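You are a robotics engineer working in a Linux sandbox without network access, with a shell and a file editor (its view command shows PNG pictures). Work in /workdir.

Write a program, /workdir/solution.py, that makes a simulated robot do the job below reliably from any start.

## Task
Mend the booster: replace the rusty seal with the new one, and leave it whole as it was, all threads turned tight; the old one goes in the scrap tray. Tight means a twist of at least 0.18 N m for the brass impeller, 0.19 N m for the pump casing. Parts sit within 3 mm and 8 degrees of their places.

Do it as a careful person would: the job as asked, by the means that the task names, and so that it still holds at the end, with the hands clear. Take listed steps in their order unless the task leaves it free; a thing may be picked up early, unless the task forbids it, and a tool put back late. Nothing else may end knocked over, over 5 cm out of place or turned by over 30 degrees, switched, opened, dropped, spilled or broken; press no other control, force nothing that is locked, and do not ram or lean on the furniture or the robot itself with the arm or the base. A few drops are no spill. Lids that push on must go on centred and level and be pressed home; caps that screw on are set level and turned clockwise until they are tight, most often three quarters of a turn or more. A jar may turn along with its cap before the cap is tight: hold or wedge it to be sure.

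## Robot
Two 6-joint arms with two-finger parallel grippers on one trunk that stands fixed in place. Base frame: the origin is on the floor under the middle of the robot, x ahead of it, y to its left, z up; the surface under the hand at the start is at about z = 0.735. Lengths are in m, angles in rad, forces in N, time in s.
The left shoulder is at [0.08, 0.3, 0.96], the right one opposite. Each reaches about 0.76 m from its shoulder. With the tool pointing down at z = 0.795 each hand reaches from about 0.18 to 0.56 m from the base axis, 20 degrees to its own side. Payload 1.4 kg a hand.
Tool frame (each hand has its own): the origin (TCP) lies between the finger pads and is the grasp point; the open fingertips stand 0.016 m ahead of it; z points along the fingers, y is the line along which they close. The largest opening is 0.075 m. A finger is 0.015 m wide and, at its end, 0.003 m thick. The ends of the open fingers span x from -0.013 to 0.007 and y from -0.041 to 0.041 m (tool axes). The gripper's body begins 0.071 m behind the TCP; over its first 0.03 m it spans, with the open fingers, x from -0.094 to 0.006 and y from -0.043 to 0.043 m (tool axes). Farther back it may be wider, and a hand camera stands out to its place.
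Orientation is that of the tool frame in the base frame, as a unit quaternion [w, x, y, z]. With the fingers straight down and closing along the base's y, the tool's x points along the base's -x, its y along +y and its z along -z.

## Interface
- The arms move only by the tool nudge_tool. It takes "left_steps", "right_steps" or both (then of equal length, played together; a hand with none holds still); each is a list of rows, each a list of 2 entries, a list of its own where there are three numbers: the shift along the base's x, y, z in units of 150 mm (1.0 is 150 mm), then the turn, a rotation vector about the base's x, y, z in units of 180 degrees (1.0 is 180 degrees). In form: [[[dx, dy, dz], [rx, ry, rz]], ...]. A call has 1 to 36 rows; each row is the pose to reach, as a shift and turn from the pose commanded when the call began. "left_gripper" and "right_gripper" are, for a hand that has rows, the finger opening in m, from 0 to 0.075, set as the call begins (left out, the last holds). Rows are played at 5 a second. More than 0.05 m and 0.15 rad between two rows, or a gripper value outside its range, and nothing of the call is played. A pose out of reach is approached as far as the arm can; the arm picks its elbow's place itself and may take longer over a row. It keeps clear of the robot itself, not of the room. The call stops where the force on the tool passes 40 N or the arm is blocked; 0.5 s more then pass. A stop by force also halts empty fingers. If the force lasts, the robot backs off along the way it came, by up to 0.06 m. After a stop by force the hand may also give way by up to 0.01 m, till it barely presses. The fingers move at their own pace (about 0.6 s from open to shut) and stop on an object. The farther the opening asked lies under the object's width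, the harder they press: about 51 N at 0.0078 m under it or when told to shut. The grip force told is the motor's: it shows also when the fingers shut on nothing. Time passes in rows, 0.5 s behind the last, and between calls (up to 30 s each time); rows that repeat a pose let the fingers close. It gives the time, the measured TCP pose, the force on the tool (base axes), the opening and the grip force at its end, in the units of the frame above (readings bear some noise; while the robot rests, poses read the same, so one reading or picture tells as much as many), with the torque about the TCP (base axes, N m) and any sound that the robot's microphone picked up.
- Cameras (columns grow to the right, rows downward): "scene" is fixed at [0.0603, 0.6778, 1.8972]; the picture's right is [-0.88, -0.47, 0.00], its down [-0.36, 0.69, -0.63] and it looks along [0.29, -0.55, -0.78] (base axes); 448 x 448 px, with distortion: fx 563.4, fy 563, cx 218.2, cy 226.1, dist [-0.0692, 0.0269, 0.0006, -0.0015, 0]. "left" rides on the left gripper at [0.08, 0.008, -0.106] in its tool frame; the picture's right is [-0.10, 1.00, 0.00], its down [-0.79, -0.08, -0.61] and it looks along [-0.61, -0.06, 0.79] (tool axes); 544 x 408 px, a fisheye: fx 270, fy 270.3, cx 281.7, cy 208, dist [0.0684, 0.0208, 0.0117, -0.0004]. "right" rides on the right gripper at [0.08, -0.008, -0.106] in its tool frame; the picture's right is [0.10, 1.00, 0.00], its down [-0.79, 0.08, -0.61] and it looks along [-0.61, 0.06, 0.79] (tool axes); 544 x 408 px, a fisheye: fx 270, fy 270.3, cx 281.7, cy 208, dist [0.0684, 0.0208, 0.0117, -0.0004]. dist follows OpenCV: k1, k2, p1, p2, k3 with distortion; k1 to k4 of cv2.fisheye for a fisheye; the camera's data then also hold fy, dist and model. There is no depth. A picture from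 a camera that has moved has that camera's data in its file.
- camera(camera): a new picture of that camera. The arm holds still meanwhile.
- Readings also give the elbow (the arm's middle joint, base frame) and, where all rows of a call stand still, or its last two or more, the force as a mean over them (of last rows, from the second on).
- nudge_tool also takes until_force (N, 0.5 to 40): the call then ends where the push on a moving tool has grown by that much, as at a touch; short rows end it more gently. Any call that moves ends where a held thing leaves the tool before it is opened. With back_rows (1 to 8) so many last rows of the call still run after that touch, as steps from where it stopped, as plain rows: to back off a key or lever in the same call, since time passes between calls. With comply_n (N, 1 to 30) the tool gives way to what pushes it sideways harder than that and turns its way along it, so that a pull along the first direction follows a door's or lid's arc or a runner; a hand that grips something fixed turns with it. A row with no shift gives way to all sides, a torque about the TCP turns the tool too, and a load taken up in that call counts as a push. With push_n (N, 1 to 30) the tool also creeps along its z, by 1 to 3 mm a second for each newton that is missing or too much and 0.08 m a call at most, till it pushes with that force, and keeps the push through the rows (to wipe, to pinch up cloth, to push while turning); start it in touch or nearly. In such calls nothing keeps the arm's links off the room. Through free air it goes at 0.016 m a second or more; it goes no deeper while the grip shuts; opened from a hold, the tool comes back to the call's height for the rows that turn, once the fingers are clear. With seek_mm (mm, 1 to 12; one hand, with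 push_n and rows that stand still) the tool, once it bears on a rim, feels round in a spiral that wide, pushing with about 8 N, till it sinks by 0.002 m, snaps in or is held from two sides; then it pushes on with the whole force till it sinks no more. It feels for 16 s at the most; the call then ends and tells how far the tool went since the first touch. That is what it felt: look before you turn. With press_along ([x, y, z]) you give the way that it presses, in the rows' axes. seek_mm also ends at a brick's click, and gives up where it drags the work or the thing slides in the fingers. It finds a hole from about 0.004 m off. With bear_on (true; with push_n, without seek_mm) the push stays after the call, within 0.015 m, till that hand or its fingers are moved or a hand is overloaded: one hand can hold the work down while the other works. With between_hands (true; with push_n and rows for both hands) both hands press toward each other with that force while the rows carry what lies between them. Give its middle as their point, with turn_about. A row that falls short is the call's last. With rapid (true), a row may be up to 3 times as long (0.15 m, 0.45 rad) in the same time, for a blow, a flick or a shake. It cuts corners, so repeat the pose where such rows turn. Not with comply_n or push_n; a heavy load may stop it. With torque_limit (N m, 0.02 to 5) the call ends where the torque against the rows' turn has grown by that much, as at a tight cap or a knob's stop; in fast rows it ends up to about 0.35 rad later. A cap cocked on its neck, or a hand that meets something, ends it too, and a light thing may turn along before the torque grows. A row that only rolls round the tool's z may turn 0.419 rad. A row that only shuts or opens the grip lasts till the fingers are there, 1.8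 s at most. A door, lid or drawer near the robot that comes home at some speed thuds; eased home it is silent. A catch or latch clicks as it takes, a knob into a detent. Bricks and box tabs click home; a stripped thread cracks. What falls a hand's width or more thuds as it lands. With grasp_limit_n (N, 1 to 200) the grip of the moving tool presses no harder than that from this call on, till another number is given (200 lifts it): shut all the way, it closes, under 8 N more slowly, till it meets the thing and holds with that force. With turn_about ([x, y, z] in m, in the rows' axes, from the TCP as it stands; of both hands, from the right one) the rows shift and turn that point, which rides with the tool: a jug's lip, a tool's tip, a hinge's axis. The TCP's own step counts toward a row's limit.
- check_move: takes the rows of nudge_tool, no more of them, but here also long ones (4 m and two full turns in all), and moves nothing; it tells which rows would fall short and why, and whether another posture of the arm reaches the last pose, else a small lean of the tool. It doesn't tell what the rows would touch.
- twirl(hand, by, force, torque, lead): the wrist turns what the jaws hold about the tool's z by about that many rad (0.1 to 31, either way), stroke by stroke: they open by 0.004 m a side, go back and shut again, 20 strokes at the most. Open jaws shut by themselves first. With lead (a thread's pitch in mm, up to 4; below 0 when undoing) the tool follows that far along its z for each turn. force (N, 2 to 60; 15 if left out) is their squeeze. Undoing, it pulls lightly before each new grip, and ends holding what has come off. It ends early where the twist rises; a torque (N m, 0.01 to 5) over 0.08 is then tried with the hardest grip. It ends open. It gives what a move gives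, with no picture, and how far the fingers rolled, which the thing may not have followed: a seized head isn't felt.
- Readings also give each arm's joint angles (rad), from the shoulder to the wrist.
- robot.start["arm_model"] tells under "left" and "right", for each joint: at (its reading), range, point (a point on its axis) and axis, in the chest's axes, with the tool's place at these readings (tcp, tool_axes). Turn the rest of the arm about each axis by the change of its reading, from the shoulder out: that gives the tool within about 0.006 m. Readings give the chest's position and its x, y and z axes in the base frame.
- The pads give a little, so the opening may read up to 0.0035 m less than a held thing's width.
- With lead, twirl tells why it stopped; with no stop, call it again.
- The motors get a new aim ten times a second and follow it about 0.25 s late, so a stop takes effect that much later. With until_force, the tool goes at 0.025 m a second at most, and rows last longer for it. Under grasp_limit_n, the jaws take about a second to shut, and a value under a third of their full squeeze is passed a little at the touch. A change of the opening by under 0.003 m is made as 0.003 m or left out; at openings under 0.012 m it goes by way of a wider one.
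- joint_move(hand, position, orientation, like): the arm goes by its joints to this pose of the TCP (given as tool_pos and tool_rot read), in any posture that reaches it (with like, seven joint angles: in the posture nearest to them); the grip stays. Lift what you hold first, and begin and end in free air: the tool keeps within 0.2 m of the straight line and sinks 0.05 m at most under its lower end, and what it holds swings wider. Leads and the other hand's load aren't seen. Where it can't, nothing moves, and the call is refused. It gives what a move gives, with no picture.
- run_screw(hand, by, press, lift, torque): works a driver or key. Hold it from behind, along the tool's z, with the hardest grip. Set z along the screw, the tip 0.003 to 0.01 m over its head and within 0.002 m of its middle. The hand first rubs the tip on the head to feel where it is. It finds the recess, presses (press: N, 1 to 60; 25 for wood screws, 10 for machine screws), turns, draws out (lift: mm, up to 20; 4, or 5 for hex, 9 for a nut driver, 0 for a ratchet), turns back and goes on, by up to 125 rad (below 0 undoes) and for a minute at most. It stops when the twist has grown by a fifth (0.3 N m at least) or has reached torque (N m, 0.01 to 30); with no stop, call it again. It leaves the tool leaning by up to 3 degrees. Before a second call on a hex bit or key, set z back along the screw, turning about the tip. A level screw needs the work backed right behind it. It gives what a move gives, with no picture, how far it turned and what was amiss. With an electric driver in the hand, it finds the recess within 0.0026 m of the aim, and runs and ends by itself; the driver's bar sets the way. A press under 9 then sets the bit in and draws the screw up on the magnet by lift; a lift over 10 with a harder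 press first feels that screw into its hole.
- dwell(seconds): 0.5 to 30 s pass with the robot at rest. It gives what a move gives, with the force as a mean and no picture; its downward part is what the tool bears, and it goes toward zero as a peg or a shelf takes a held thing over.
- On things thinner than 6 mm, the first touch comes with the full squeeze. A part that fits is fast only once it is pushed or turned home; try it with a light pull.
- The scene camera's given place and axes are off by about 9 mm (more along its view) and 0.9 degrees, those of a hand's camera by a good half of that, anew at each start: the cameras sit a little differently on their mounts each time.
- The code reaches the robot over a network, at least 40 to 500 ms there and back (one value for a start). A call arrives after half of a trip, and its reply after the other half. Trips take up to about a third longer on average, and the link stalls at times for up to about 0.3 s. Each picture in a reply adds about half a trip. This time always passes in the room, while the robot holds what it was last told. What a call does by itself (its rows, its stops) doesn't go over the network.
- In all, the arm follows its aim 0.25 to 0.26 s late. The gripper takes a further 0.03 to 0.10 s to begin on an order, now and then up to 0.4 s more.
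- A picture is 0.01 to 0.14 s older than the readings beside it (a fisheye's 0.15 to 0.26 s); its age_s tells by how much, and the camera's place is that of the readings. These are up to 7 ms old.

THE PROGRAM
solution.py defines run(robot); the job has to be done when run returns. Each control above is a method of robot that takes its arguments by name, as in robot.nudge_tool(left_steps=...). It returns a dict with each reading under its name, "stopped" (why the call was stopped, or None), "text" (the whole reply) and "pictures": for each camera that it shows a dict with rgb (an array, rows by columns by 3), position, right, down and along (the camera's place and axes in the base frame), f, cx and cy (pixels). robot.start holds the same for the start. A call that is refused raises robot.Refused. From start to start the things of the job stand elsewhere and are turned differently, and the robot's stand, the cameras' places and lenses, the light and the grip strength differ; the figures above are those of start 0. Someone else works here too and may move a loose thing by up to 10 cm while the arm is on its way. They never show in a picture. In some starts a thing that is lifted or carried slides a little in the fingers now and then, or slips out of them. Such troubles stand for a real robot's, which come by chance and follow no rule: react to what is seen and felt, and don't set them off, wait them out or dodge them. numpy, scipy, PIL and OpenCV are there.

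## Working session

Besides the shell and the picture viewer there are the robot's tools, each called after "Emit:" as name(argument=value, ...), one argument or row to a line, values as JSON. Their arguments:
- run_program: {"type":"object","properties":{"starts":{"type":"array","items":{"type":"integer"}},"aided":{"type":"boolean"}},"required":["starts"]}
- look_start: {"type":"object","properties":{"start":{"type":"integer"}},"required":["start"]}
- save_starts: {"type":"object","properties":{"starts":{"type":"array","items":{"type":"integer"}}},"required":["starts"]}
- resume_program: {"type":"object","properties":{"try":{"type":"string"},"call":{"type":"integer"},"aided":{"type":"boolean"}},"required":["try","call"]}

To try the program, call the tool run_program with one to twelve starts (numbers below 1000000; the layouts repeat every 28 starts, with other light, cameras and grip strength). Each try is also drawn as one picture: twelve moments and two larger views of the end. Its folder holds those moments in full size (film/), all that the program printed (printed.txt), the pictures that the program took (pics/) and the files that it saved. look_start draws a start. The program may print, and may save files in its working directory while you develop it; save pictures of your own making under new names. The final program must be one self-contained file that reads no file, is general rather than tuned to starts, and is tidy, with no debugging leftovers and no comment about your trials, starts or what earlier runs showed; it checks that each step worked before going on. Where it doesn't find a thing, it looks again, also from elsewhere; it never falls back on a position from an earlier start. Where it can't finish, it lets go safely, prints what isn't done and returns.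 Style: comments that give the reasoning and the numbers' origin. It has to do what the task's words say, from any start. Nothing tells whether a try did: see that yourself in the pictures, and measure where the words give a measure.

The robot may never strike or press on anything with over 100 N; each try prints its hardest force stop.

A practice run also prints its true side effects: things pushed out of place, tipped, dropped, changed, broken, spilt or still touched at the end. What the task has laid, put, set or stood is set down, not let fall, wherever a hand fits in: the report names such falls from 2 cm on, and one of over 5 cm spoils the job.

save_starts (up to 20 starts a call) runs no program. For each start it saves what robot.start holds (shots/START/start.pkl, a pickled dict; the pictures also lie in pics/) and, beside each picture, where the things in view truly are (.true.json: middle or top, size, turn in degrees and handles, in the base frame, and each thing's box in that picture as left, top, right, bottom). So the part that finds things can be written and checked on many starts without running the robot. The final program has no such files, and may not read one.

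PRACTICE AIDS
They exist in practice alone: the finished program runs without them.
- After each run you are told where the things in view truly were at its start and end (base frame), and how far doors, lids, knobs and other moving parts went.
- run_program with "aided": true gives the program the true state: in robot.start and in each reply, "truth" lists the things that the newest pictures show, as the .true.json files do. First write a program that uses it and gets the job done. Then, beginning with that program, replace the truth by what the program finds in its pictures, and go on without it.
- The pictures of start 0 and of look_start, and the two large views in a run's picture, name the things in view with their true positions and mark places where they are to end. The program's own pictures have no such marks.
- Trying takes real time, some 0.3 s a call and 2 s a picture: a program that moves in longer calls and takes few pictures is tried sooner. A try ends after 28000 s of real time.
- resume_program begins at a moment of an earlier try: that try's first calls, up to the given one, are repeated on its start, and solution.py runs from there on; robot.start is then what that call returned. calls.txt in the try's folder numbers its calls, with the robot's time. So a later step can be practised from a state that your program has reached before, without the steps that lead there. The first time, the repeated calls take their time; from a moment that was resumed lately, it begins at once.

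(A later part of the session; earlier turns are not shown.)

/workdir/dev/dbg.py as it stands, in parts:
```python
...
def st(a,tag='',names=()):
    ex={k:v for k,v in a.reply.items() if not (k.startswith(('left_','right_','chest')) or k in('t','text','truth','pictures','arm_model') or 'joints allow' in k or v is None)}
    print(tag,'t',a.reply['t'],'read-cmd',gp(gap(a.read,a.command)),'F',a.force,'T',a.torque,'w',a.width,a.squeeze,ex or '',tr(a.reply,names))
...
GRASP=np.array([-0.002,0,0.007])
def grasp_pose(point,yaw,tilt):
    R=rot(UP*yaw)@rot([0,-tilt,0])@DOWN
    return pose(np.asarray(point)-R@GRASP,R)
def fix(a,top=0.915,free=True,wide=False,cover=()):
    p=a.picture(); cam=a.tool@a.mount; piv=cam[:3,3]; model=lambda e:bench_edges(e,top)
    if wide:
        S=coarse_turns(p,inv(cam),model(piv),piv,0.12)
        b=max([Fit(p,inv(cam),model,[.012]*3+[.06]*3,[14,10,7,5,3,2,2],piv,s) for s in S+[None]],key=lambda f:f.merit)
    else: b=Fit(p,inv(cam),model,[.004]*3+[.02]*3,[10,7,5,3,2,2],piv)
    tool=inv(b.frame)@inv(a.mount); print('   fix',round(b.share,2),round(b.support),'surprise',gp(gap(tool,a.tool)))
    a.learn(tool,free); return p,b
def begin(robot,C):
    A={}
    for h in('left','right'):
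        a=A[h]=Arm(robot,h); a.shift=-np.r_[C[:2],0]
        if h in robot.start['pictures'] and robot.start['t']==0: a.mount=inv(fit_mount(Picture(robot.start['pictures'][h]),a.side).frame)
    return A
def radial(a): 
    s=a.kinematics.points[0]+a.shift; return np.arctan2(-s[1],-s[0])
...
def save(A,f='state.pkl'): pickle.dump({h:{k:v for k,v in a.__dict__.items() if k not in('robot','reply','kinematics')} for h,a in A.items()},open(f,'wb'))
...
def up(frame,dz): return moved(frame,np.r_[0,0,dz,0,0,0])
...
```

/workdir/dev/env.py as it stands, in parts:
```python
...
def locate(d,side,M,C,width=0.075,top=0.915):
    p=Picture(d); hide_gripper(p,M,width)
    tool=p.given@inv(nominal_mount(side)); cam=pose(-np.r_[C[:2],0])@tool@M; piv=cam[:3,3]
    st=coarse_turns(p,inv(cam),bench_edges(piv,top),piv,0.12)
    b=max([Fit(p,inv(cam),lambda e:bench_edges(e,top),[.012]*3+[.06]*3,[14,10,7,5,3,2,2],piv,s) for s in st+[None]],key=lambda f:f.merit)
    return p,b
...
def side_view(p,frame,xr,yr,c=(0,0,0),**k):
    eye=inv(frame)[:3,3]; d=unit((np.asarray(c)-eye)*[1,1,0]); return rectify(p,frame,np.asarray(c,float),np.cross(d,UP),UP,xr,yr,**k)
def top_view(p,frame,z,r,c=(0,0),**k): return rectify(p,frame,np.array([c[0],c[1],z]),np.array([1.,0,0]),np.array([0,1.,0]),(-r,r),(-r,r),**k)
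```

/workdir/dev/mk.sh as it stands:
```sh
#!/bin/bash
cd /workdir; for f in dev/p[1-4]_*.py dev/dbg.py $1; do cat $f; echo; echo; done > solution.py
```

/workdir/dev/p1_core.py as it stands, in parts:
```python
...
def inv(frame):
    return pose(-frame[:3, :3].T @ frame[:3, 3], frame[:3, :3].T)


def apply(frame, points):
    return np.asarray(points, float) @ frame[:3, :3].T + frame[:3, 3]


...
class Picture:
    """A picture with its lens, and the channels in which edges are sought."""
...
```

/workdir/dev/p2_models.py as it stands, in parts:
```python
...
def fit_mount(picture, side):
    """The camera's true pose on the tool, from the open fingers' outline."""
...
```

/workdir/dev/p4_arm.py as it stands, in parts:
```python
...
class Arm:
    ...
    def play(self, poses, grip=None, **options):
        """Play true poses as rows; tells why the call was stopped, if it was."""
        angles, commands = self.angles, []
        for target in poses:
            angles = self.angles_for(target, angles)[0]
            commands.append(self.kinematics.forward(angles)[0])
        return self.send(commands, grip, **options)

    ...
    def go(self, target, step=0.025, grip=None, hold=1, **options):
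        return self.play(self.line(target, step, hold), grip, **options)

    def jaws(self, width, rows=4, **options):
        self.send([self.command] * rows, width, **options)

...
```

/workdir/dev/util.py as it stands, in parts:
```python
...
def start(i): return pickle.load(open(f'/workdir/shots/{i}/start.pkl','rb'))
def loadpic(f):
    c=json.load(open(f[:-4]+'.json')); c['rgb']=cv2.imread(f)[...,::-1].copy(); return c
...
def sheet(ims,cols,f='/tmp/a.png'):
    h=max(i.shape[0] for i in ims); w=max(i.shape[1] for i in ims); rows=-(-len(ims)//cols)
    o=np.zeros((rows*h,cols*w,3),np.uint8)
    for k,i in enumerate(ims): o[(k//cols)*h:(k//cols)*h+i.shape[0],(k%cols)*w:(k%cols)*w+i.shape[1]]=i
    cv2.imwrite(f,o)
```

```bash
cd /workdir; d=$(ls -d runs/* | tail -1); grep -v '^open\|^down' $d/printed.txt | sed 's/pump casing//' | head -40; ls $d; tail -2 $d/calls.txt
```

```text
   fix 0.97 269 surprise [-7.8 -7.3  5.3] [-4.1 -1.8  3.1]
   fix 0.99 164 surprise [ 0.2  0.  -1.8] [ 0.2 -0.1  0.2]
   fix 0.94 166 surprise [1.1 0.2 1. ] [-0.1  0.5 -0.1]
   fix 0.93 208 surprise [ 0.6  0.9 -0.1] [-0.  -0.2  0.1]
shut t 15.9 read-cmd [-0.4  0.3 -0.5] [-0.2  0.3 -0.1] F [ 0.8 -0.3 -0.7] T [-0.08  0.13  0.  ] w 0.0395 51.1   [0.432, 0.0, 0.876] y-90.0 t0
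turn t 18.9 read-cmd [ 0.1  0.9 -1.4] [-0.4  0.4  0.2] F [-6.8  6.7 -2.8] T [-0.56 -0.54 -0.07] w 0.0395 51.0   [0.432, 0.0, 0.876] y-30.0 t0
pull 0.8 t 20.7 read-cmd [ 0.1  1.  -8.5] [-0.2  0.8  0.5] F [-3.4  5.5 -5.7] T [-0.78 -0.32 -0.09] w 0.0395 51.0   [0.432, 0.0, 0.876] y-29.0 t0
   fix 0.97 167 surprise [-1.5 -1.  -1.4] [ 0.1 -0.3  0.2]
   fix 0.92 182 surprise [ 0.3 -0.7  0.1] [ 0.   0.2 -0. ]
shut t 30.4 read-cmd [ 0.  -0.6 -0.2] [ 0.2 -0.2  0.1] F [ 1.1 -0.8  0.3] T [ 0.21  0.11 -0.02] w 0.0395 51.4   [0.432, 0.0, 0.876] y-29.0 t0
turn t 33.2 read-cmd [ 0.4 -0.1 -0.7] [-0.1 -0.4 -0.8] F [ 2.9 -3.3  1.2] T [ 0.17  0.19 -0.1 ] w 0.0395 51.0   [0.432, 0.0, 0.877] y30.0 t0
pull 0.1 t 35.0 read-cmd [ 0.7  0.1 -8.5] [ 0.1 -0.1 -0.2] F [-2.3  2.3 -5.5] T [-0.34 -0.2  -0.09] w 0.0395 51.1   [0.432, 0.0, 0.877] y30.0 t0
   fix 0.95 164 surprise [-1.3 -0.  -1.3] [ 0.1 -0.4  0. ]
   fix 0.92 182 surprise [ 1.   0.6 -0.2] [-0.1  0.1  0.2]
shut t 43.8 read-cmd [ 1.1 -0.1  1.5] [ 0.  -0.5  0. ] F [ 0.8 -1.4  1.5] T [ 0.18 -0.04  0.04] w 0.0395 51.2   [0.432, 0.0, 0.877] y30.0 t0
turn t 46.6 read-cmd [1.4 0.5 0.6] [ 0.  -0.5 -0.9] F [-5.   3.3 -2.7] T [ 0.21  0.05 -0.08] w 0.0395 50.6   [0.432, 0.0, 0.877] y89.0 t0
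pull 0.5 t 48.4 read-cmd [ 1.6  0.8 -6.8] [ 0.1 -0.3 -0. ] F [-3.3  3.6 -4.1] T [-0.48 -0.32 -0.09] w 0.0395 51.0   [0.432, 0.0, 0.877] y90.0 t0
   fix 0.96 163 surprise [-1.5 -0.8 -0.9] [ 0.2 -0.4 -0.2]
   fix 0.92 184 surprise [-0.1 -0.8  0.4] [ 0.1  0.  -0. ]
shut t 57.4 read-cmd [ 0.2 -0.5 -0. ] [ 0.3 -0.2 -0. ] F [-0.4 -0.2  0.3] T [ 0.11 -0.07  0.01] w 0.0395 50.8   [0.432, 0.0, 0.877] y91.0 t0
turn t 60.2 read-cmd [ 0.7  0.2 -0.6] [ 0.1 -0.2 -0.7] F [-3.1  1.6 -0.2] T [ 0.29 -0.07 -0.06] w 0.0395 50.7   [0.432, 0.0, 0.878] y150.0 t0
pull 0.3 t 62.0 read-cmd [ 0.9  0.2 -8.1] [ 0.4  0.3 -0.3] F [-3.1  3.1 -4.7] T [-0.22 -0.28 -0.1 ] w 0.0395 50.9   [0.432, 0.0, 0.878] y150.0 t0
   fix 0.96 165 surprise [-1.6 -0.1 -1.5] [ 0.  -0.5 -0.1]
   fix 0.93 182 surprise [-0.1 -0.4  0.2] [ 0.  -0.  -0.2]
shut t 70.8 read-cmd [ 0.2 -0.5  2. ] [-0.  -0.3 -0. ] F [ 2.6 -2.6  3.1] T [0.33 0.31 0.01] w 0.0395 51.4   [0.432, 0.0, 0.878] y150.0 t0
turn t 73.6 read-cmd [1.4 0.9 1.6] [-0.1 -0.4 -0.6] F [ 2.9 -3.2  2.3] T [ 0.45  0.23 -0.09] w 0.0395 51.2   [0.432, 0.0, 0.878] y-150.0 t0
pull -0.0 t 75.4 read-cmd [ 1.2  0.5 -6.3] [ 0.1 -0.2 -0. ] F [-2.7  2.4 -5.4] T [-0.36 -0.3  -0.05] w 0.0395 50.9   [0.432, 0.0, 0.878] y-150.0 t0
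   fix 0.96 163 surprise [-1.6 -0.4 -1.2] [-0.  -0.3  0.2]
   fix 0.93 182 surprise [-0.1 -0.5  0.2] [-0.  -0.  -0.2]
shut t 84.4 read-cmd [ 0.2 -0.7  1.5] [ 0.1 -0.4  0.2] F [ 0.7 -0.5 -0.5] T [0.34 0.16 0.05] w 0.0395 50.9   [0.432, 0.0, 0.878] y-149.0 t0
turn t 87.2 read-cmd [0.8 0.6 0.8] [-0.  -0.6 -0.9] F [-2.3  1.2 -1.5] T [ 0.51  0.23 -0.07] w 0.0395 51.0   [0.432, 0.0, 0.879] y-90.0 t0
pull 0.4 t 89.1 read-cmd [ 1.2  0.6 -6.7] [ 0.1 -0.4 -0.3] F [-3.3  4.1 -5.6] T [-0.31 -0.39 -0.06] w 0.0395 50.9   [0.432, 0.0, 0.879] y-90.0 t0
   fix 0.96 163 surprise [-1.6 -0.5 -1.4] [ 0.1 -0.3  0.1]
   fix 0.92 184 surprise [-0.  -0.3 -0. ] [ 0.2  0.  -0. ]
shut t 97.9 read-cmd [ 0.2 -0.6  2.4] [-0.  -0.3  0. ] F [ 3.7 -3.7  1.7] T [0.36 0.21 0.02] w 0.0395 50.7   [0.432, 0.0, 0.879] y-90.0 t0
turn t 100.7 read-cmd [ 0.4 -0.1  1.8] [ 0.1 -0.5 -1.1] F [ 1.8 -1.3  0.4] T [ 0.54  0.39 -0.09] w 0.0395 50.7   [0.432, 0.0, 0.879] y-31.0 t0
pull -0.2 t 102.5 read-cmd [ 0.6 -0.4 -6.3] [ 0.2 -0.2 -0.2] F [-6.3  8.1 -3.7] T [-0.68 -0.49 -0.13] w 0.0395 51.4   [0.432, 0.0, 0.879] y-30.0 t0
   fix 0.96 164 surprise [-1.   0.6 -1. ] [-0.1 -0.5 -0.1]
   fix 0.93 183 surprise [ 0.5 -0.1  0.1] [-0.  -0.1 -0.1]
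shut t 111.5 read-cmd [ 0.8 -1.5  2.5] [-0.1 -0.7  0.1] F [-2.7  1.5 -0.2] T [ 0.01 -0.26  0.01] w 0.0395 51.0   [0.432, 0.0, 0.879] y-29.0 t0
calls.txt
film
film.png
pics
printed.txt
solution.py
state.pkl
185 286.0 s nudge_tool
186 286.1 s camera
```

```bash
cd /workdir; d=$(ls -d runs/* | tail -1); grep  '^turn\|^pull\|^open\|^shut' $d/printed.txt | sed 's/pump casing//' | sed -n 25,70p
```

```text
shut t 97.9 read-cmd [ 0.2 -0.6  2.4] [-0.  -0.3  0. ] F [ 3.7 -3.7  1.7] T [0.36 0.21 0.02] w 0.0395 50.7   [0.432, 0.0, 0.879] y-90.0 t0
turn t 100.7 read-cmd [ 0.4 -0.1  1.8] [ 0.1 -0.5 -1.1] F [ 1.8 -1.3  0.4] T [ 0.54  0.39 -0.09] w 0.0395 50.7   [0.432, 0.0, 0.879] y-31.0 t0
pull -0.2 t 102.5 read-cmd [ 0.6 -0.4 -6.3] [ 0.2 -0.2 -0.2] F [-6.3  8.1 -3.7] T [-0.68 -0.49 -0.13] w 0.0395 51.4   [0.432, 0.0, 0.879] y-30.0 t0
open t 105.7 read-cmd [0.5 1.2 1.7] [ 0.3 -0.2 -0. ] F [ 1.3 -1.7  0.1] T [ 0.01  0.   -0.01] w 0.0655 0.0   [0.432, 0.0, 0.879] y-29.0 t0
shut t 111.5 read-cmd [ 0.8 -1.5  2.5] [-0.1 -0.7  0.1] F [-2.7  1.5 -0.2] T [ 0.01 -0.26  0.01] w 0.0395 51.0   [0.432, 0.0, 0.879] y-29.0 t0
turn t 114.3 read-cmd [1.9 0.8 1.8] [ 0.  -0.8 -1. ] F [-3.3  2.6  0.2] T [ 0.52  0.12 -0.08] w 0.0395 50.9   [0.432, 0.0, 0.88] y30.0 t0
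pull 0.9 t 116.1 read-cmd [ 1.9  0.6 -5.2] [ 0.2 -0.5  0.1] F [-1.9  2.9 -4.3] T [-0.34 -0.26 -0.05] w 0.0395 50.8   [0.432, 0.0, 0.88] y31.0 t0
open t 119.1 read-cmd [1.2 0.7 2.4] [ 0.2 -0.3  0.1] F [ 1.6 -0.6  0.7] T [ 0.06 -0.07 -0.02] w 0.0655 0.0   [0.432, 0.0, 0.88] y31.0 t0
shut t 125.0 read-cmd [ 0.2 -1.   2.1] [ 0.  -0.5  0.2] F [-0.5 -0.9 -0.5] T [0.12 0.02 0.05] w 0.0395 51.1   [0.432, 0.0, 0.88] y31.0 t0
turn t 128.0 read-cmd [1.1 0.6 2. ] [-0.1 -0.5 -0.9] F [ 2.8 -2.5  1.6] T [ 0.25 -0.19 -0.1 ] w 0.0395 50.8   [0.432, 0.0, 0.88] y89.0 t0
pull -0.0 t 129.8 read-cmd [ 1.2  0.6 -5.9] [ 0.2 -0.2 -0.2] F [-2.5  3.  -4. ] T [-0.38 -0.29 -0.1 ] w 0.0395 51.3   [0.432, 0.0, 0.88] y90.0 t0
open t 132.8 read-cmd [ 0.   2.  -0.1] [ 0.5 -0.2 -0.1] F [0.8 0.  0.8] T [ 0.02  0.   -0.01] w 0.0655 0.3   [0.432, 0.0, 0.88] y91.0 t0
shut t 138.6 read-cmd [ 0.2 -0.1  2.4] [ 0.1 -0.4  0.2] F [-1.   0.5  0.1] T [ 0.1  -0.15  0.02] w 0.0395 51.0   [0.432, 0.0, 0.88] y91.0 t0
turn t 141.6 read-cmd [0.2 0.1 1.6] [ 0.  -0.5 -1.4] F [-5.4  4.9 -0.6] T [ 0.2  -0.1  -0.08] w 0.0395 50.9   [0.432, 0.0, 0.881] y149.0 t0
pull 0.4 t 143.4 read-cmd [ 0.7  0.6 -5.8] [ 0.2 -0.1 -0.4] F [-1.7  1.9 -2.3] T [-0.4  -0.28 -0.07] w 0.0395 51.2   [0.432, 0.0, 0.881] y150.0 t0
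open t 146.4 read-cmd [0.  1.5 2.1] [ 0.4 -0.1 -0.3] F [ 1.5 -1.9  1.7] T [ 0.03 -0.02  0.02] w 0.0655 0.1   [0.432, 0.0, 0.881] y150.0 t0
shut t 152.6 read-cmd [0.6 0.1 1. ] [ 0.1 -0.3  0.1] F [-0.4 -0.9  0.1] T [ 0.2  -0.11  0.01] w 0.0395 50.8   [0.432, 0.0, 0.881] y150.0 t0
turn t 155.4 read-cmd [1.  1.1 0.3] [ 0.2 -0.4 -0.8] F [-0.8 -0.5 -1. ] T [ 0.3   0.03 -0.05] w 0.0395 51.1   [0.432, 0.0, 0.881] y-150.0 t0
pull 0.4 t 157.3 read-cmd [ 1.3  1.1 -7.2] [ 0.3 -0.1  0. ] F [-3.6  3.9 -6.6] T [-0.39 -0.42 -0.06] w 0.0395 50.9   [0.432, 0.0, 0.881] y-150.0 t0
open t 160.6 read-cmd [0.8 0.6 0.7] [ 0.1 -0.2  0. ] F [ 1.5 -1.7  1.2] T [ 0.03  0.01 -0.02] w 0.0655 0.1   [0.432, 0.0, 0.881] y-150.0 t0
shut t 166.4 read-cmd [ 0.2 -0.  -0. ] [ 0.3 -0.2  0.2] F [-1.7  0.9  0. ] T [ 0.07 -0.25  0.07] w 0.0395 50.4   [0.432, 0.0, 0.881] y-150.0 t0
turn t 169.2 read-cmd [ 0.4  0.5 -0.3] [ 0.2 -0.  -1.1] F [-0.4 -0.1 -1.2] T [ 0.6   0.32 -0.02] w 0.0395 51.2   [0.432, 0.0, 0.882] y-91.0 t0
pull 1.5 t 171.1 read-cmd [ 0.   0.6 -6.7] [ 0.4  0.2 -0.2] F [-1.2  0.9 -1.9] T [-0.05 -0.02 -0.05] w 0.0395 50.6   [0.432, 0.0, 0.883] y-90.0 t0
open t 174.1 read-cmd [-0.1  0.8 -1.3] [ 0.2  0.2 -0.2] F [ 1.1 -0.6  0. ] T [ 0.03  0.02 -0.01] w 0.0655 0.0   [0.432, 0.0, 0.882] y-90.0 t0
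shut t 179.9 read-cmd [-0.2 -0.4  1.8] [-0.1 -0.3  0.1] F [ 1.4 -1.   1.1] T [ 0.04  0.04 -0.02] w 0.0395 50.7   [0.432, 0.0, 0.882] y-90.0 t0
turn t 182.9 read-cmd [1.8 1.1 0.6] [-0.3 -0.2 -0.2] F [-5.   4.2 -1.2] T [-0.05 -0.06 -0.08] w 0.0395 50.7   [0.432, 0.0, 0.882] y-30.0 t0
pull 3.4 t 184.9 read-cmd [-1.   1.5 -3.7] [ 0.3  0.5 -0.1] F [ 1.7 -0.9 -1.2] T [-0.02  0.03 -0.04] w 0.0395 50.7   [0.43, 0.002, 0.885] y-30.0 t1
open t 188.1 read-cmd [-0.2  1.4  0.9] [0. 0. 0.] F [-1.7  1.1 -1. ] T [-0.01  0.03 -0.01] w 0.0655 0.1   [0.43, 0.002, 0.882] y-30.0 t1
shut t 193.9 read-cmd [-0.1 -1.2  1.7] [-0.2 -0.3  0.1] F [-2.   0.2  1. ] T [-0.01  0.03  0.02] w 0.0395 51.5   [0.43, 0.003, 0.882] y-30.0 t1
turn t 196.7 read-cmd [2.7 0.4 0.5] [-0.3 -0.4 -0.2] F [-3.9  3.9 -2.6] T [-0.03 -0.05 -0.04] w 0.0395 50.9   [0.431, 0.0, 0.882] y30.0 t1
pull 4.1 t 198.6 read-cmd [-0.4  3.  -3. ] [ 0.4  0.5 -0.1] F [ 3.1 -3.6 -0.3] T [ 0.05  0.02 -0.05] w 0.0395 50.8   [0.427, 0.003, 0.886] y30.0 t0
open t 201.8 read-cmd [0.6 1.7 1.6] [0.  0.2 0. ] F [1.  0.  0.3] T [0.04 0.   0.  ] w 0.0647 0.1   [0.426, 0.003, 0.879] y31.0 t7
shut t 207.8 read-cmd [-0.9 -0.6  1.3] [-0.   0.  -0.2] F [-0.7  0.5  0.8] T [ 0.03 -0.01  0.02] w 0.0395 50.7   [0.429, 0.004, 0.879] y30.0 t6
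turn t 210.6 read-cmd [0.7 0.5 0.3] [-0.4 -0.2 -0.5] F [-0.5  0.4  0.3] T [-0.03  0.08 -0.05] w 0.0395 51.2   [0.428, 0.0, 0.879] y90.0 t6
pull 4.6 t 212.9 read-cmd [-0.9  1.9 -2.8] [0.3 0.4 0.1] F [ 1.8 -2.5 -0.5] T [ 0.02  0.05 -0.01] w 0.0395 51.0   [0.426, 0.003, 0.884] y90.0 t4
open t 216.1 read-cmd [-0.7  2.   3.8] [0.2 0.3 0.3] F [-0.2 -0.2 -0.3] T [0.05 0.02 0.01] w 0.0644 0.1   [0.426, 0.003, 0.879] y90.0 t6
shut t 222.2 read-cmd [-0.3 -0.3  2.8] [-0.2 -0.1  0. ] F [-0.6 -0.3  0.2] T [ 0.   -0.03  0.01] w 0.0392 50.7   [0.429, 0.004, 0.878] y90.0 t5
turn t 225.9 read-cmd [0. 0. 0.] [0. 0. 0.] F [ 0.7 -0.9  0.3] T [0.02 0.01 0.02] w 0.0 38.8 {'stopped': 'stopped in row 11 (left hand): the held thing left the tool; the commanded pose is now the measured one', 'stopped in row 11 (left hand)': 'the held thing left the tool; the commanded pose is now the measured one'}  [0.429, 0.001, 0.881] y103.0 t0
pull 4.6 t 227.7 read-cmd [-3.2  1.4 -3.2] [ 0.3  0.8 -0.1] F [ 0.2  0.9 -0.4] T [ 0.02 -0.07  0.02] w 0.0 39.6   [0.429, 0.001, 0.881] y103.0 t0
open t 230.9 read-cmd [-3.4 -0.  -1.2] [ 0.1  0.8 -0.2] F [ 1.5 -0.9  0.1] T [-0.01 -0.01 -0.01] w 0.0647 0.1   [0.429, 0.001, 0.881] y103.0 t0
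shut t 236.9 read-cmd [-2.  -0.5 -2.3] [0.6 0.3 0. ] F [ 3.2 -1.7  0.5] T [-0.02  0.47  0.08] w 0.0434 50.8   [0.429, 0.001, 0.881] y103.0 t0
turn t 239.8 read-cmd [-2.2  0.3 -2.7] [-0.2  0.6 -0.7] F [-0.2  0.  -1.5] T [-0.02 -0.02 -0.05] w 0.0431 50.2   [0.429, 0.001, 0.882] y161.0 t1
pull 5.4 t 241.6 read-cmd [-4.7  2.  -4.9] [ 0.6  1.7 -0.3] F [-1.2  1.3 -2.1] T [-0.02 -0.01 -0.03] w 0.0431 49.9   [0.426, 0.003, 0.888] y161.0 t1
open t 244.9 read-cmd [-5.3  1.3 -2.6] [ 0.5  1.4 -0.6] F [-1.8  1.7 -1. ] T [ 0.03  0.03 -0.02] w 0.0652 0.2   [0.429, 0.001, 0.882] y161.0 t0
shut t 250.8 read-cmd [-1.2 -1.8  0.3] [ 0.6 -0.2 -0.4] F [ 1.1 -1.   0.1] T [0.04 0.03 0.02] w 0.0428 51.2   [0.429, 0.001, 0.882] y160.0 t0
turn t 253.6 read-cmd [-5.9 -6.4 -0.7] [ 0.6  1.  -9.2] F [ 0.5  1.  -1.9] T [ 0.1   0.05 -1.46] w 0.0398 49.7   [0.422, -0.007, 0.882] y-161.0 t0
```

View /workdir/runs/006_start0/film.png

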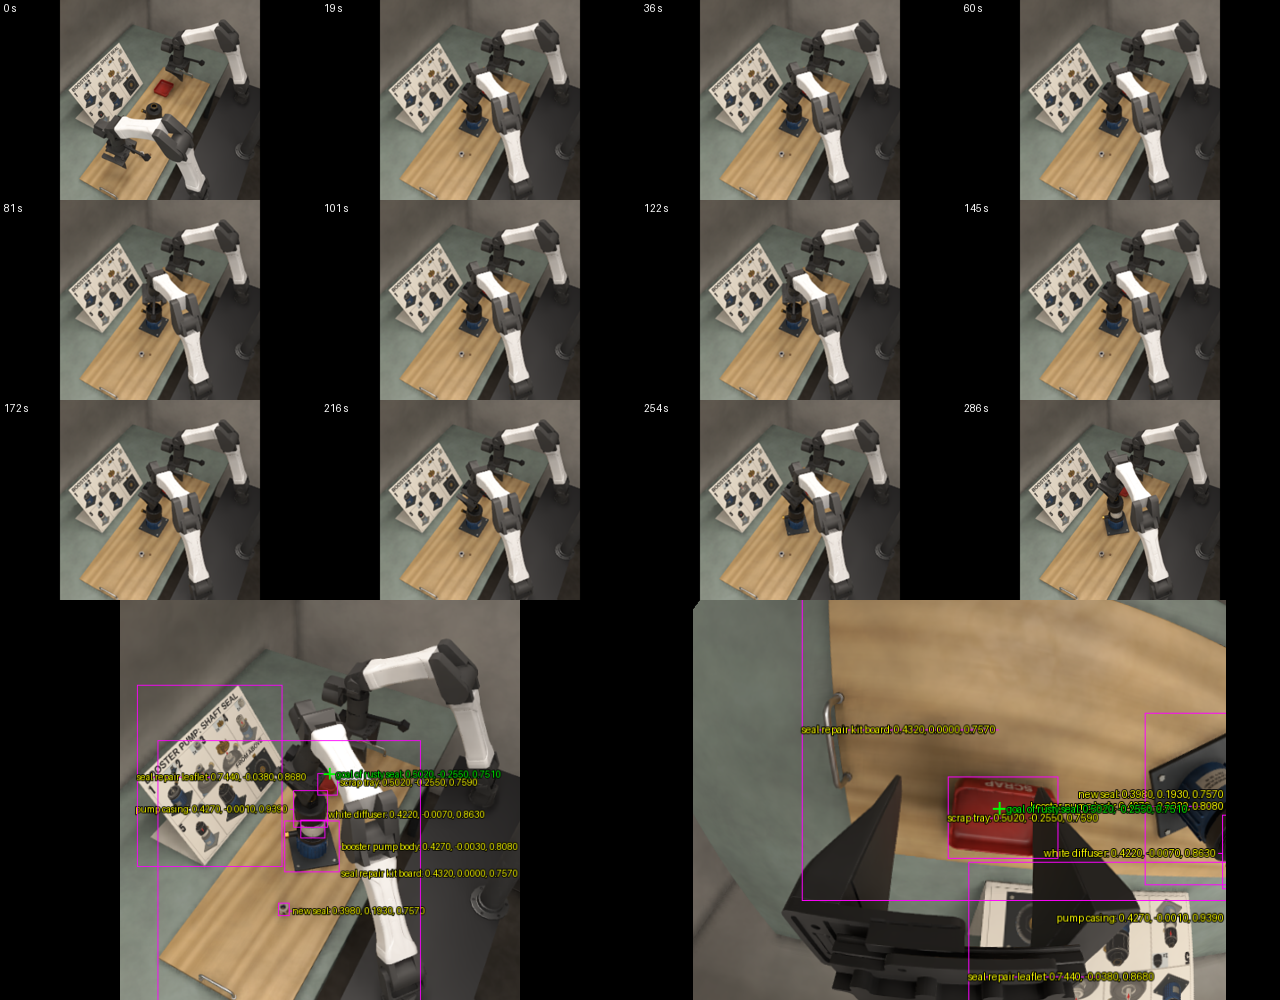

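```bash
cd /workdir; d=runs/006_start0; grep -n 'camera' $d/calls.txt | awk '{print $1,$2}' | tr '\n' ';' | tail -c 420; ls $d/pics/*left.png | wc -l; python3 -c "
import sys; sys.path.insert(0,'dev')
from util import *
f=sorted(glob.glob('$d/pics/*left.png'))[1:]
t=[float(l.split()[1]) for l in open('$d/calls.txt') if 'camera' in l]
ims=[]
for a,b in zip(f,t):
    if 210<b<235 or b>285 or 170<b<172:
        im=(255*(cv2.imread(a)/255.)**.6).astype(np.uint8); cv2.putText(im,str(b),(5,20),0,.6,(0,0,255)); ims.append(im)
sheet(ims,3)
"
```

```text
49:49 75.5;53:53 81.5;58:58 89.2;62:62 95.2;67:67 102.6;71:71 108.8;76:76 116.2;80:80 122.3;85:85 129.9;89:89 135.9;94:94 143.5;98:98 149.7;103:103 157.4;107:107 163.7;112:112 171.2;116:116 177.2;121:121 185.0;125:125 191.2;130:130 198.7;134:134 205.1;139:139 213.0;143:143 219.5;148:148 227.8;152:152 234.0;157:157 241.7;161:161 248.1;166:166 255.5;170:170 261.6;175:175 269.0;179:179 275.2;184:184 282.7;186:186 286.1;45
```

View /tmp/a.png

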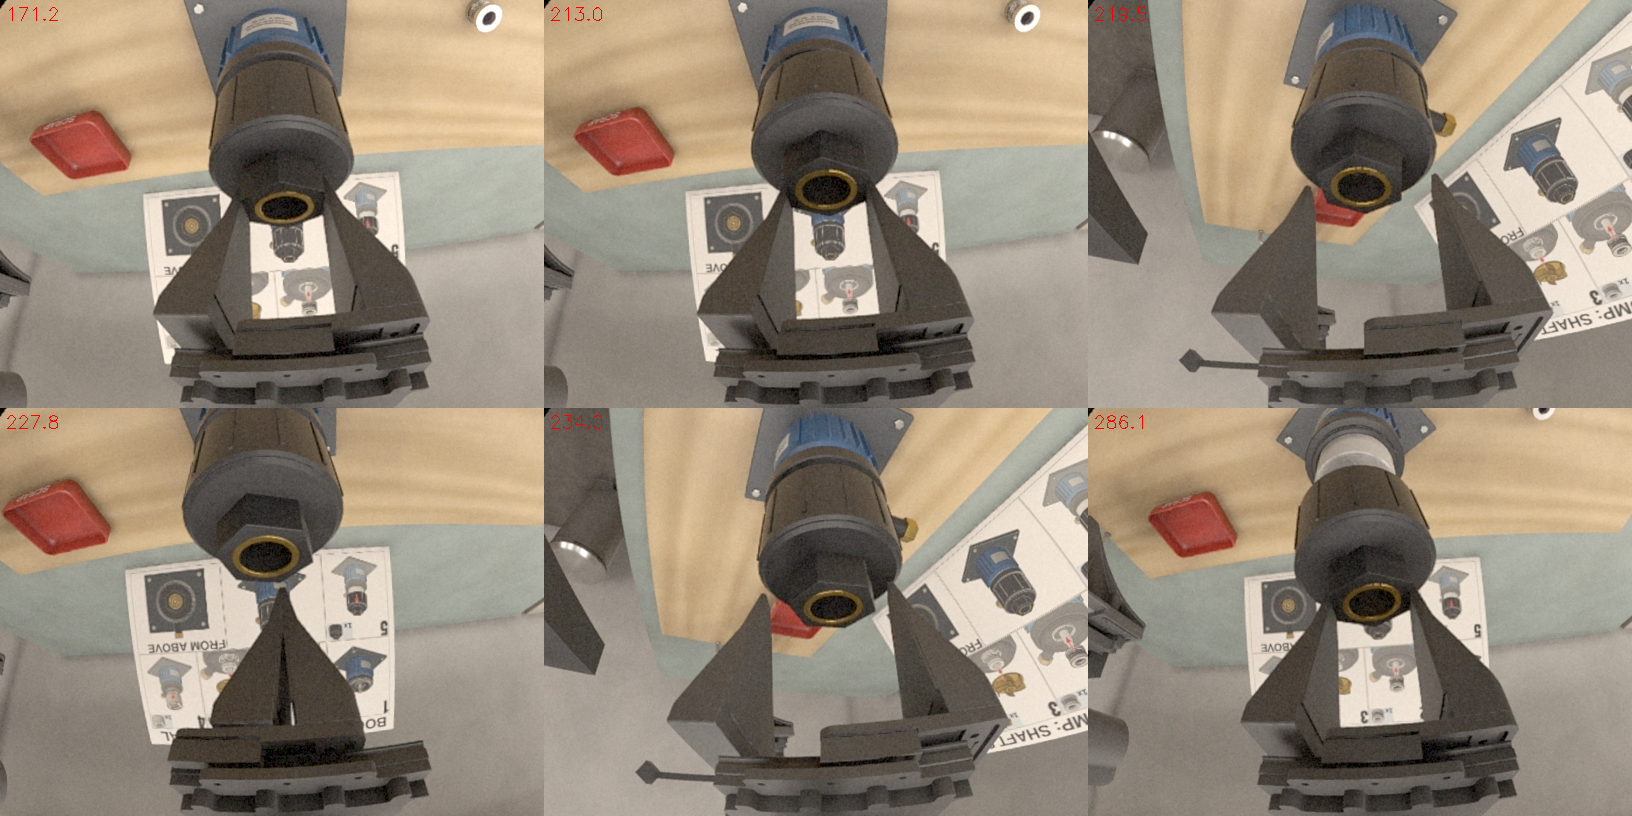

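```bash
cd /workdir; cat >> dev/dbg.py <<'EOF'
def strokes(a,name,z,spans,T,opening,lead,top,grip=0,**kw):
    N=(name,)
    for k,(y,y1) in enumerate(spans):
        span=y1-y
        a.go(grasp_pose([0,0,z],y,T),0.01)
        a.jaws(grip,**kw); st(a,'shut',N)
        m=int(abs(span)/0.12)+1
        a.play([grasp_pose([0,0,z+0.001+lead*span*i/m/6.283],y+span*i/m,T) for i in range(1,m+1)]); st(a,'turn',N)
        z+=lead*span/6.283
        if k==len(spans)-1: return z
        a.jaws(opening); yn=spans[k+1][0]
        a.play([grasp_pose([0,0,z+0.002],y1+(yn-y1)*i/m,T) for i in range(0,m+1)]); fix(a,top)
def setdown(a,xy,z,yaw,T,high,name,opening):
    a.go(grasp_pose([*xy,high],yaw,T)); fix(a)
    a.go(grasp_pose([*xy,z+0.02],yaw,T)); st(a,'over',(name,)); fix(a)
    a.go(grasp_pose([*xy,z-0.012],yaw,T),0.002,until_force=5); st(a,'touch %.4f'%apply(a.tool,GRASP)[2],(name,)); fix(a,free=False); a.rest*=0
    a.jaws(opening); st(a,'open',(name,)); a.go(up(a.aim,0.04),0.01); fix(a); st(a,'left',(name,))
def survey(a,T,top,z):
    y0=radial(a)
    for d,dz,dy,t in[(0,0.03,0,T),(0.03,0.02,0.7,T),(0.03,0.02,-0.7,T),(0.09,0.0,0,0.8),(0.0,0.0,0,0.0)]:
        y=y0+dy
        if t==0: a.go(grasp_pose([0,0,z+0.03],y0,T)); y=y0+1.5; a.go(grasp_pose([0,0,z+0.03],y,T)); dz=0.02; t=0.1
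        a.go(grasp_pose([-d*np.cos(y),-d*np.sin(y),z+dz],y,t),grip=0.075); fix(a,top)
    a.go(grasp_pose([0,0,z+0.03],y0,T)); fix(a,top)
EOF
cat > /tmp/e1.py <<'EOF'
def run(robot):
    A=begin(robot,[0.432,0]); a=A['left']; b=A['right']; T=np.radians(22); y0=radial(a); N=('casing',); D=np.radians
    a.go(grasp_pose([-0.07*np.cos(y0),-0.07*np.sin(y0),0.96],y0,T)); fix(a,wide=True)
    for dy in(0.8,-0.8):
        a.go(grasp_pose([0,0,0.95],y0+dy,T)); fix(a)
    a.go(grasp_pose([0,0,0.95],D(-60),T),grip=0.065); fix(a)
    z=strokes(a,'casing',0.908,D([[-60,20]]+[[-100,20]]*5+[[-100,-40]]),T,0.065,0.003,0.92)
    a.go(up(a.aim,0.015),0.003); st(a,'lift',('casing','diff','body')); fix(a,0.97)
    a.go(up(a.aim,0.045),0.005); st(a,'lift',('casing','diff','body')); fix(a,0.97)
    setdown(a,[0.07,0.30],0.908-0.84+0.747,D(0),T,0.975,'casing',0.065)
    a.go(up(a.aim,0.06)); survey(a,T,0.89,0.90)
    a.go(grasp_pose([0,0,0.882],y0,T),0.01); fix(a,0.89); st(a,'at',('diff',))
    a.jaws(0,6,grasp_limit_n=15); st(a,'shut',('diff',))
    for k in range(3):
        a.go(up(a.aim,0.015),0.003); st(a,'lift',('diff','imp')); fix(a,0.97)
    a.go(up(a.aim,0.01),0.003);
    setdown(a,[0.07,0.17],0.882-0.839+0.747,D(-20),T,0.94,'diff',0.075)
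    a.go(up(a.aim,0.08)); survey(a,T,0.875,0.885)
    save(A)
EOF
dev/mk.sh /tmp/e1.py
```

```text
(no output)
```

Emit:
run_program(
  starts=[0],
  aided=true,
)

```text
start 0: the program ran to its end; ended at 192 s after 109 calls; force stops 0; side effects: none; picture: runs/007_start0/film.png
truly, at the start (base frame, m): new seal middle [0.398, 0.193, 0.757], turned 146.0 degrees; pump casing middle [0.432, 0.0, 0.876], turned -90.0 degrees; scrap tray top [0.502, -0.255, 0.751], turned -90.0 degrees; scrap tray middle [0.502, -0.255, 0.759], turned -90.0 degrees; booster pump body middle [0.439, 0.0, 0.808], turned -90.0 degrees; seal repair kit board middle [0.432, 0.0, 0.757], turned -90.0 degrees; seal repair leaflet middle [0.744, -0.038, 0.868], turned -91.0 degrees
truly, at the end (base frame, m): new seal middle [0.398, 0.193, 0.757], turned 146.0 degrees; white diffuser middle [0.503, 0.169, 0.771], turned -71.0 degrees; brass impeller middle [0.432, 0.0, 0.866], turned -90.0 degrees; pump casing middle [0.499, 0.299, 0.783], turned -31.0 degrees; rusty seal middle [0.432, 0.0, 0.849], turned -90.0 degrees; scrap tray top [0.502, -0.255, 0.751], turned -90.0 degrees; booster pump body middle [0.439, 0.0, 0.808], turned -90.0 degrees; scrap tray middle [0.502, -0.255, 0.759], turned -90.0 degrees; seal repair kit board middle [0.432, 0.0, 0.757], turned -90.0 degrees; seal repair leaflet middle [0.744, -0.038, 0.868], turned -91.0 degrees
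1] F [-0.4  0.   0.8] T [0.02 0.02 0.  ] w 0.0748 0.1  white diffuser [0.432, 0.001, 0.863] y-90.0 t0
shut t 146.4 read-cmd [-0.3  0.3 -1.5] [ 0.2 -0.5  0.1] F [-0.4 -1.3  1. ] T [0.02 0.01 0.03] w 0.0602 12.9  white diffuser [0.431, -0.001, 0.863] y-90.0 t0
lift t 148.4 read-cmd [-1.4  0.4 -7.6] [ 0.6 -0.  -0. ] F [ 1.9 -2.1  0.2] T [ 0.    0.   -0.02] w 0.0602 13.2  white diffuser [0.431, 0.001, 0.871] y-90.0 t1 | brass impeller [0.432, 0.0, 0.866] y-90.0 t0
   fix 0.94 199 surprise [ 0.8  1.1 -0.5] [-0.  0.  0.]
lift t 150.7 read-cmd [-0.8 -0.  -8.3] [ 0.6  0.  -0.2] F [-1.1  1.6 -2.5] T [ 0.   -0.05  0.  ] w 0.0602 13.8  white diffuser [0.431, 0.0, 0.886] y-90.0 t1
   fix 0.95 197 surprise [-0.6  0.2 -0. ] [0.1 0.  0.1]
lift t 152.8 read-cmd [-1.4  1.4 -8.6] [ 0.7  0.2 -0. ] F [ 0.  1. -2.] T [-0.01  0.01  0.01] w 0.0602 13.1  white diffuser [0.43, 0.001, 0.901] y-90.0 t1
   fix 0.95 198 surprise [-0.5 -0.5  0.4] [ 0.   0.1 -0.1]
   fix 0.92 234 surprise [-1.8 -1.1  2.6] [-0.5 -0.1 -0. ]
over t 159.2 read-cmd [-1.5 -0.9 -0.6] [-0.  -0.1  0.1] F [ 1.1 -0.6  0.2] T [-0.01  0.04  0.03] w 0.0602 13.0  white diffuser [0.503, 0.169, 0.792] y-71.0 t0
   fix 0.77 118 surprise [2.  0.6 0.3] [ 0.3 -0.2  0.4]
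touch 0.7897 t 163.0 read-cmd [0. 0. 0.] [0. 0. 0.] F [ 3.3  0.1 -0.2] T [0.   0.04 0.04] w 0.0602 13.6 {'stopped': "stopped in row 15 (left hand): the force on the tool changed by as much as was asked; the commanded pose now lies on the row's line, as far along as the tool got", 'stopped in row 15 (left hand)': "the force on the tool changed by as much as was asked; the commanded pose now lies on the row's line, as far along as the tool got"} white diffuser [0.503, 0.169, 0.771] y-71.0 t0
   fix 0.81 118 surprise [ 0.1  1.1 -0.3] [-0.   0.2 -0.1]
open t 164.8 read-cmd [-0.5 -0.4 -0.2] [-0.1  0.2 -0.1] F [-1.1 -0.4  0.2] T [ 0.01 -0.02 -0.01] w 0.075 0.0  white diffuser [0.503, 0.169, 0.771] y-71.0 t0
   fix 0.88 138 surprise [ 0.  -0.   2.4] [-0.1 -0.3  0.1]
left t 166.6 read-cmd [-2.9  0.5 -5.8] [ 0.2  0.8 -0.1] F [-0.4 -0.6 -0.5] T [ 0.02 -0.01  0.03] w 0.075 0.0  white diffuser [0.503, 0.169, 0.771] y-71.0 t0
   fix 0.94 209 surprise [ 0.   0.8 -2.8] [ 0.2  0.1 -0.2]
   fix 0.92 221 surprise [-0.7 -1.2 -1. ] [ 0.1 -0.3  0.3]
   fix 0.95 258 surprise [ 0.6 -0.   2. ] [-0.1  0.3 -0.1]
   fix 0.89 262 surprise [ 0.3  0.9 -1.3] [ 0.2 -0.2 -0.3]
   fix 0.93 255 surprise [-3.  -0.7 -1.2] [ 0.2 -0.1  0.4]
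   fix 0.93 206 surprise [2.9 1.2 1.2] [-0.4  0.1 -0.2]
```

```bash
cd /workdir; d=runs/007_start0; grep -v fix $d/printed.txt | cut -c1-260 | sed -n 12,22p;  python3 -c "
import sys; sys.path.insert(0,'dev')
from util import *
f=sorted(glob.glob('$d/pics/*left.png'))[1:]
t=[float(l.split()[1]) for l in open('$d/calls.txt') if 'camera' in l]
print([(a[-12:-9],b) for a,b in zip(f,t)][9:])
ims=[]
for k in [11,14,17,20,21,26,30,-5,-3,-2,-1,-4]:
        im=(255*(cv2.imread(f[k])/255.)**.7).astype(np.uint8); cv2.putText(im,f[k][-12:-9],(5,20),0,.6,(0,0,255)); ims.append(im[:300,70:490])
sheet(ims,4)
"
```

```text
turn t 86.1 read-cmd [2.3 2.  1.5] [ 0.3 -0.7 -1.5] F [ 4.2 -2.3 -0.5] T [ 0.82  0.66 -0.12] w 0.0398 50.1  pump casing [0.432, 0.0, 0.881] y-133.0 t0
shut t 94.9 read-cmd [0.2 0.2 1.5] [ 0.1 -0.4  0.2] F [-1.5  1.8 -0.5] T [-0.02 -0.32  0.02] w 0.0398 50.7  pump casing [0.432, 0.0, 0.881] y-132.0 t0
turn t 97.3 read-cmd [1.  0.2 0.7] [-0.2 -0.  -0.6] F [ 0.9 -0.6  2.7] T [ 0.1   0.07 -0.05] w 0.0398 50.0  pump casing [0.433, 0.001, 0.882] y-72.0 t1
lift t 99.3 read-cmd [-1.5  2.2 -4. ] [ 0.3  0.7 -0. ] F [-1.4  1.1 -1. ] T [ 0.01 -0.03  0.04] w 0.0398 49.9  pump casing [0.429, 0.003, 0.892] y-72.0 t1 | booster pump body [0.439, 0.0, 0.808] y-90.0 t0
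lift t 102.3 read-cmd [-1.5  1.7 -3.8] [ 0.3  0.7 -0. ] F [-2.   2.  -1.5] T [-0.05 -0.02 -0.02] w 0.0398 50.4  pump casing [0.429, 0.002, 0.937] y-72.0 t1 | booster pump body [0.439, 0.0, 0.808] y-90.0 t0
over t 108.2 read-cmd [-2.3 -0.2 -1.1] [-0.2  0.3 -0.4] F [-0.7  0.2 -1.2] T [-0.03  0.01 -0.03] w 0.0398 50.2  pump casing [0.499, 0.299, 0.801] y-31.0 t1
touch 0.8164 t 111.8 read-cmd [0. 0. 0.] [0. 0. 0.] F [-2.  -0.3 -1.3] T [ 0.03 -0.03  0.  ] w 0.0398 49.5 {'stopped': "stopped in row 14 (left hand): the force on the tool changed by as much as was asked; the commanded pose now lies on the row's line, as far 
open t 113.6 read-cmd [ 1.5 -0.2  0.3] [-0.  -0.4 -0. ] F [ 0.3 -0.6  0.9] T [0. 0. 0.] w 0.0647 0.1  pump casing [0.499, 0.299, 0.783] y-31.0 t0
left t 115.4 read-cmd [ 0.2 -0.1 -4.7] [0.1 0.1 0. ] F [-0.5  0.6 -0.4] T [-0.05 -0.04 -0.03] w 0.0647 0.1  pump casing [0.499, 0.299, 0.783] y-31.0 t0
at t 143.4 read-cmd [-1.1 -0.3  1.6] [ 0.1 -0.7  0.1] F [-0.4  0.   0.8] T [0.02 0.02 0.  ] w 0.0748 0.1  white diffuser [0.432, 0.001, 0.863] y-90.0 t0
shut t 146.4 read-cmd [-0.3  0.3 -1.5] [ 0.2 -0.5  0.1] F [-0.4 -1.3  1. ] T [0.02 0.01 0.03] w 0.0602 12.9  white diffuser [0.431, -0.001, 0.863] y-90.0 t0
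[('058', 92.2), ('064', 99.5), ('066', 102.5), ('069', 106.0), ('071', 108.3), ('074', 111.9), ('077', 115.5), ('081', 120.5), ('083', 122.9), ('086', 126.9), ('088', 129.7), ('093', 137.1), ('095', 141.3), ('098', 143.5), ('101', 148.5), ('103', 150.8), ('106', 152.9), ('109', 157.1), ('111', 159.3), ('114', 163.1), ('117', 166.7), ('120', 170.9), ('123', 173.5), ('125', 177.5), ('127', 180.3), ('132', 188.2), ('134', 192.4)]
```

View /tmp/a.png

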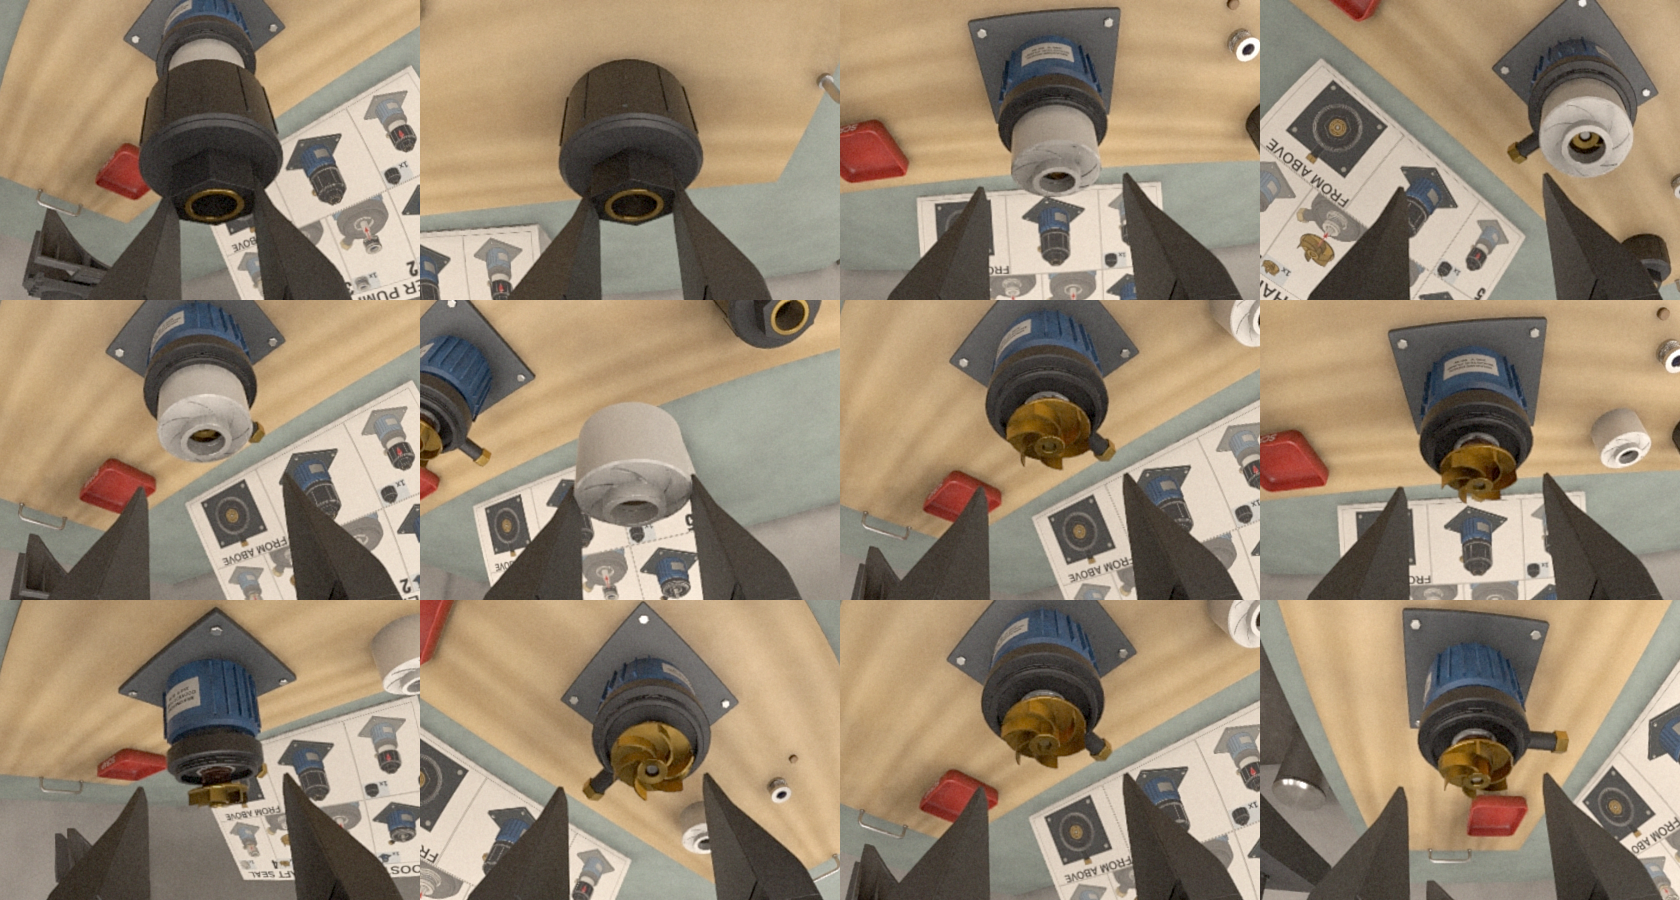

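```bash
cd /workdir; cat > /tmp/v.py <<'EOF'
exec(open('/workdir/dev/env.py').read())
M=inv(fit_mount(Picture(start(0)['pictures']['left']),1).frame)
L=lambda k:locate(loadpic(f'/workdir/runs/007_start0/pics/{k}_left.png'),1,M,[.432,0],top=0.89)
I=[]
for k in('088','127'):
    p,b=L(k); print(inv(b.frame)[:3,3]); I.append(side_view(p,b.frame,(-48,48),(815,895),S=6))
p,b=L('093'); I.append(top_view(p,b.frame,0.879,40,S=6))
p,b=L('132'); print(inv(b.frame)[:3,3]); I.append(top_view(p,b.frame,0.873,32,S=8));  I.append(top_view(p,b.frame,0.861,32,S=8))
p,b=L('134'); I.append(top_view(p,b.frame,0.861,32,S=8))
sheet(I,3)
EOF
python3 /tmp/v.py
```

```text
[-0.1728  0.1482  0.9165]
[-0.1733  0.1477  0.9017]
[-0.0675 -0.0689  1.0039]
```

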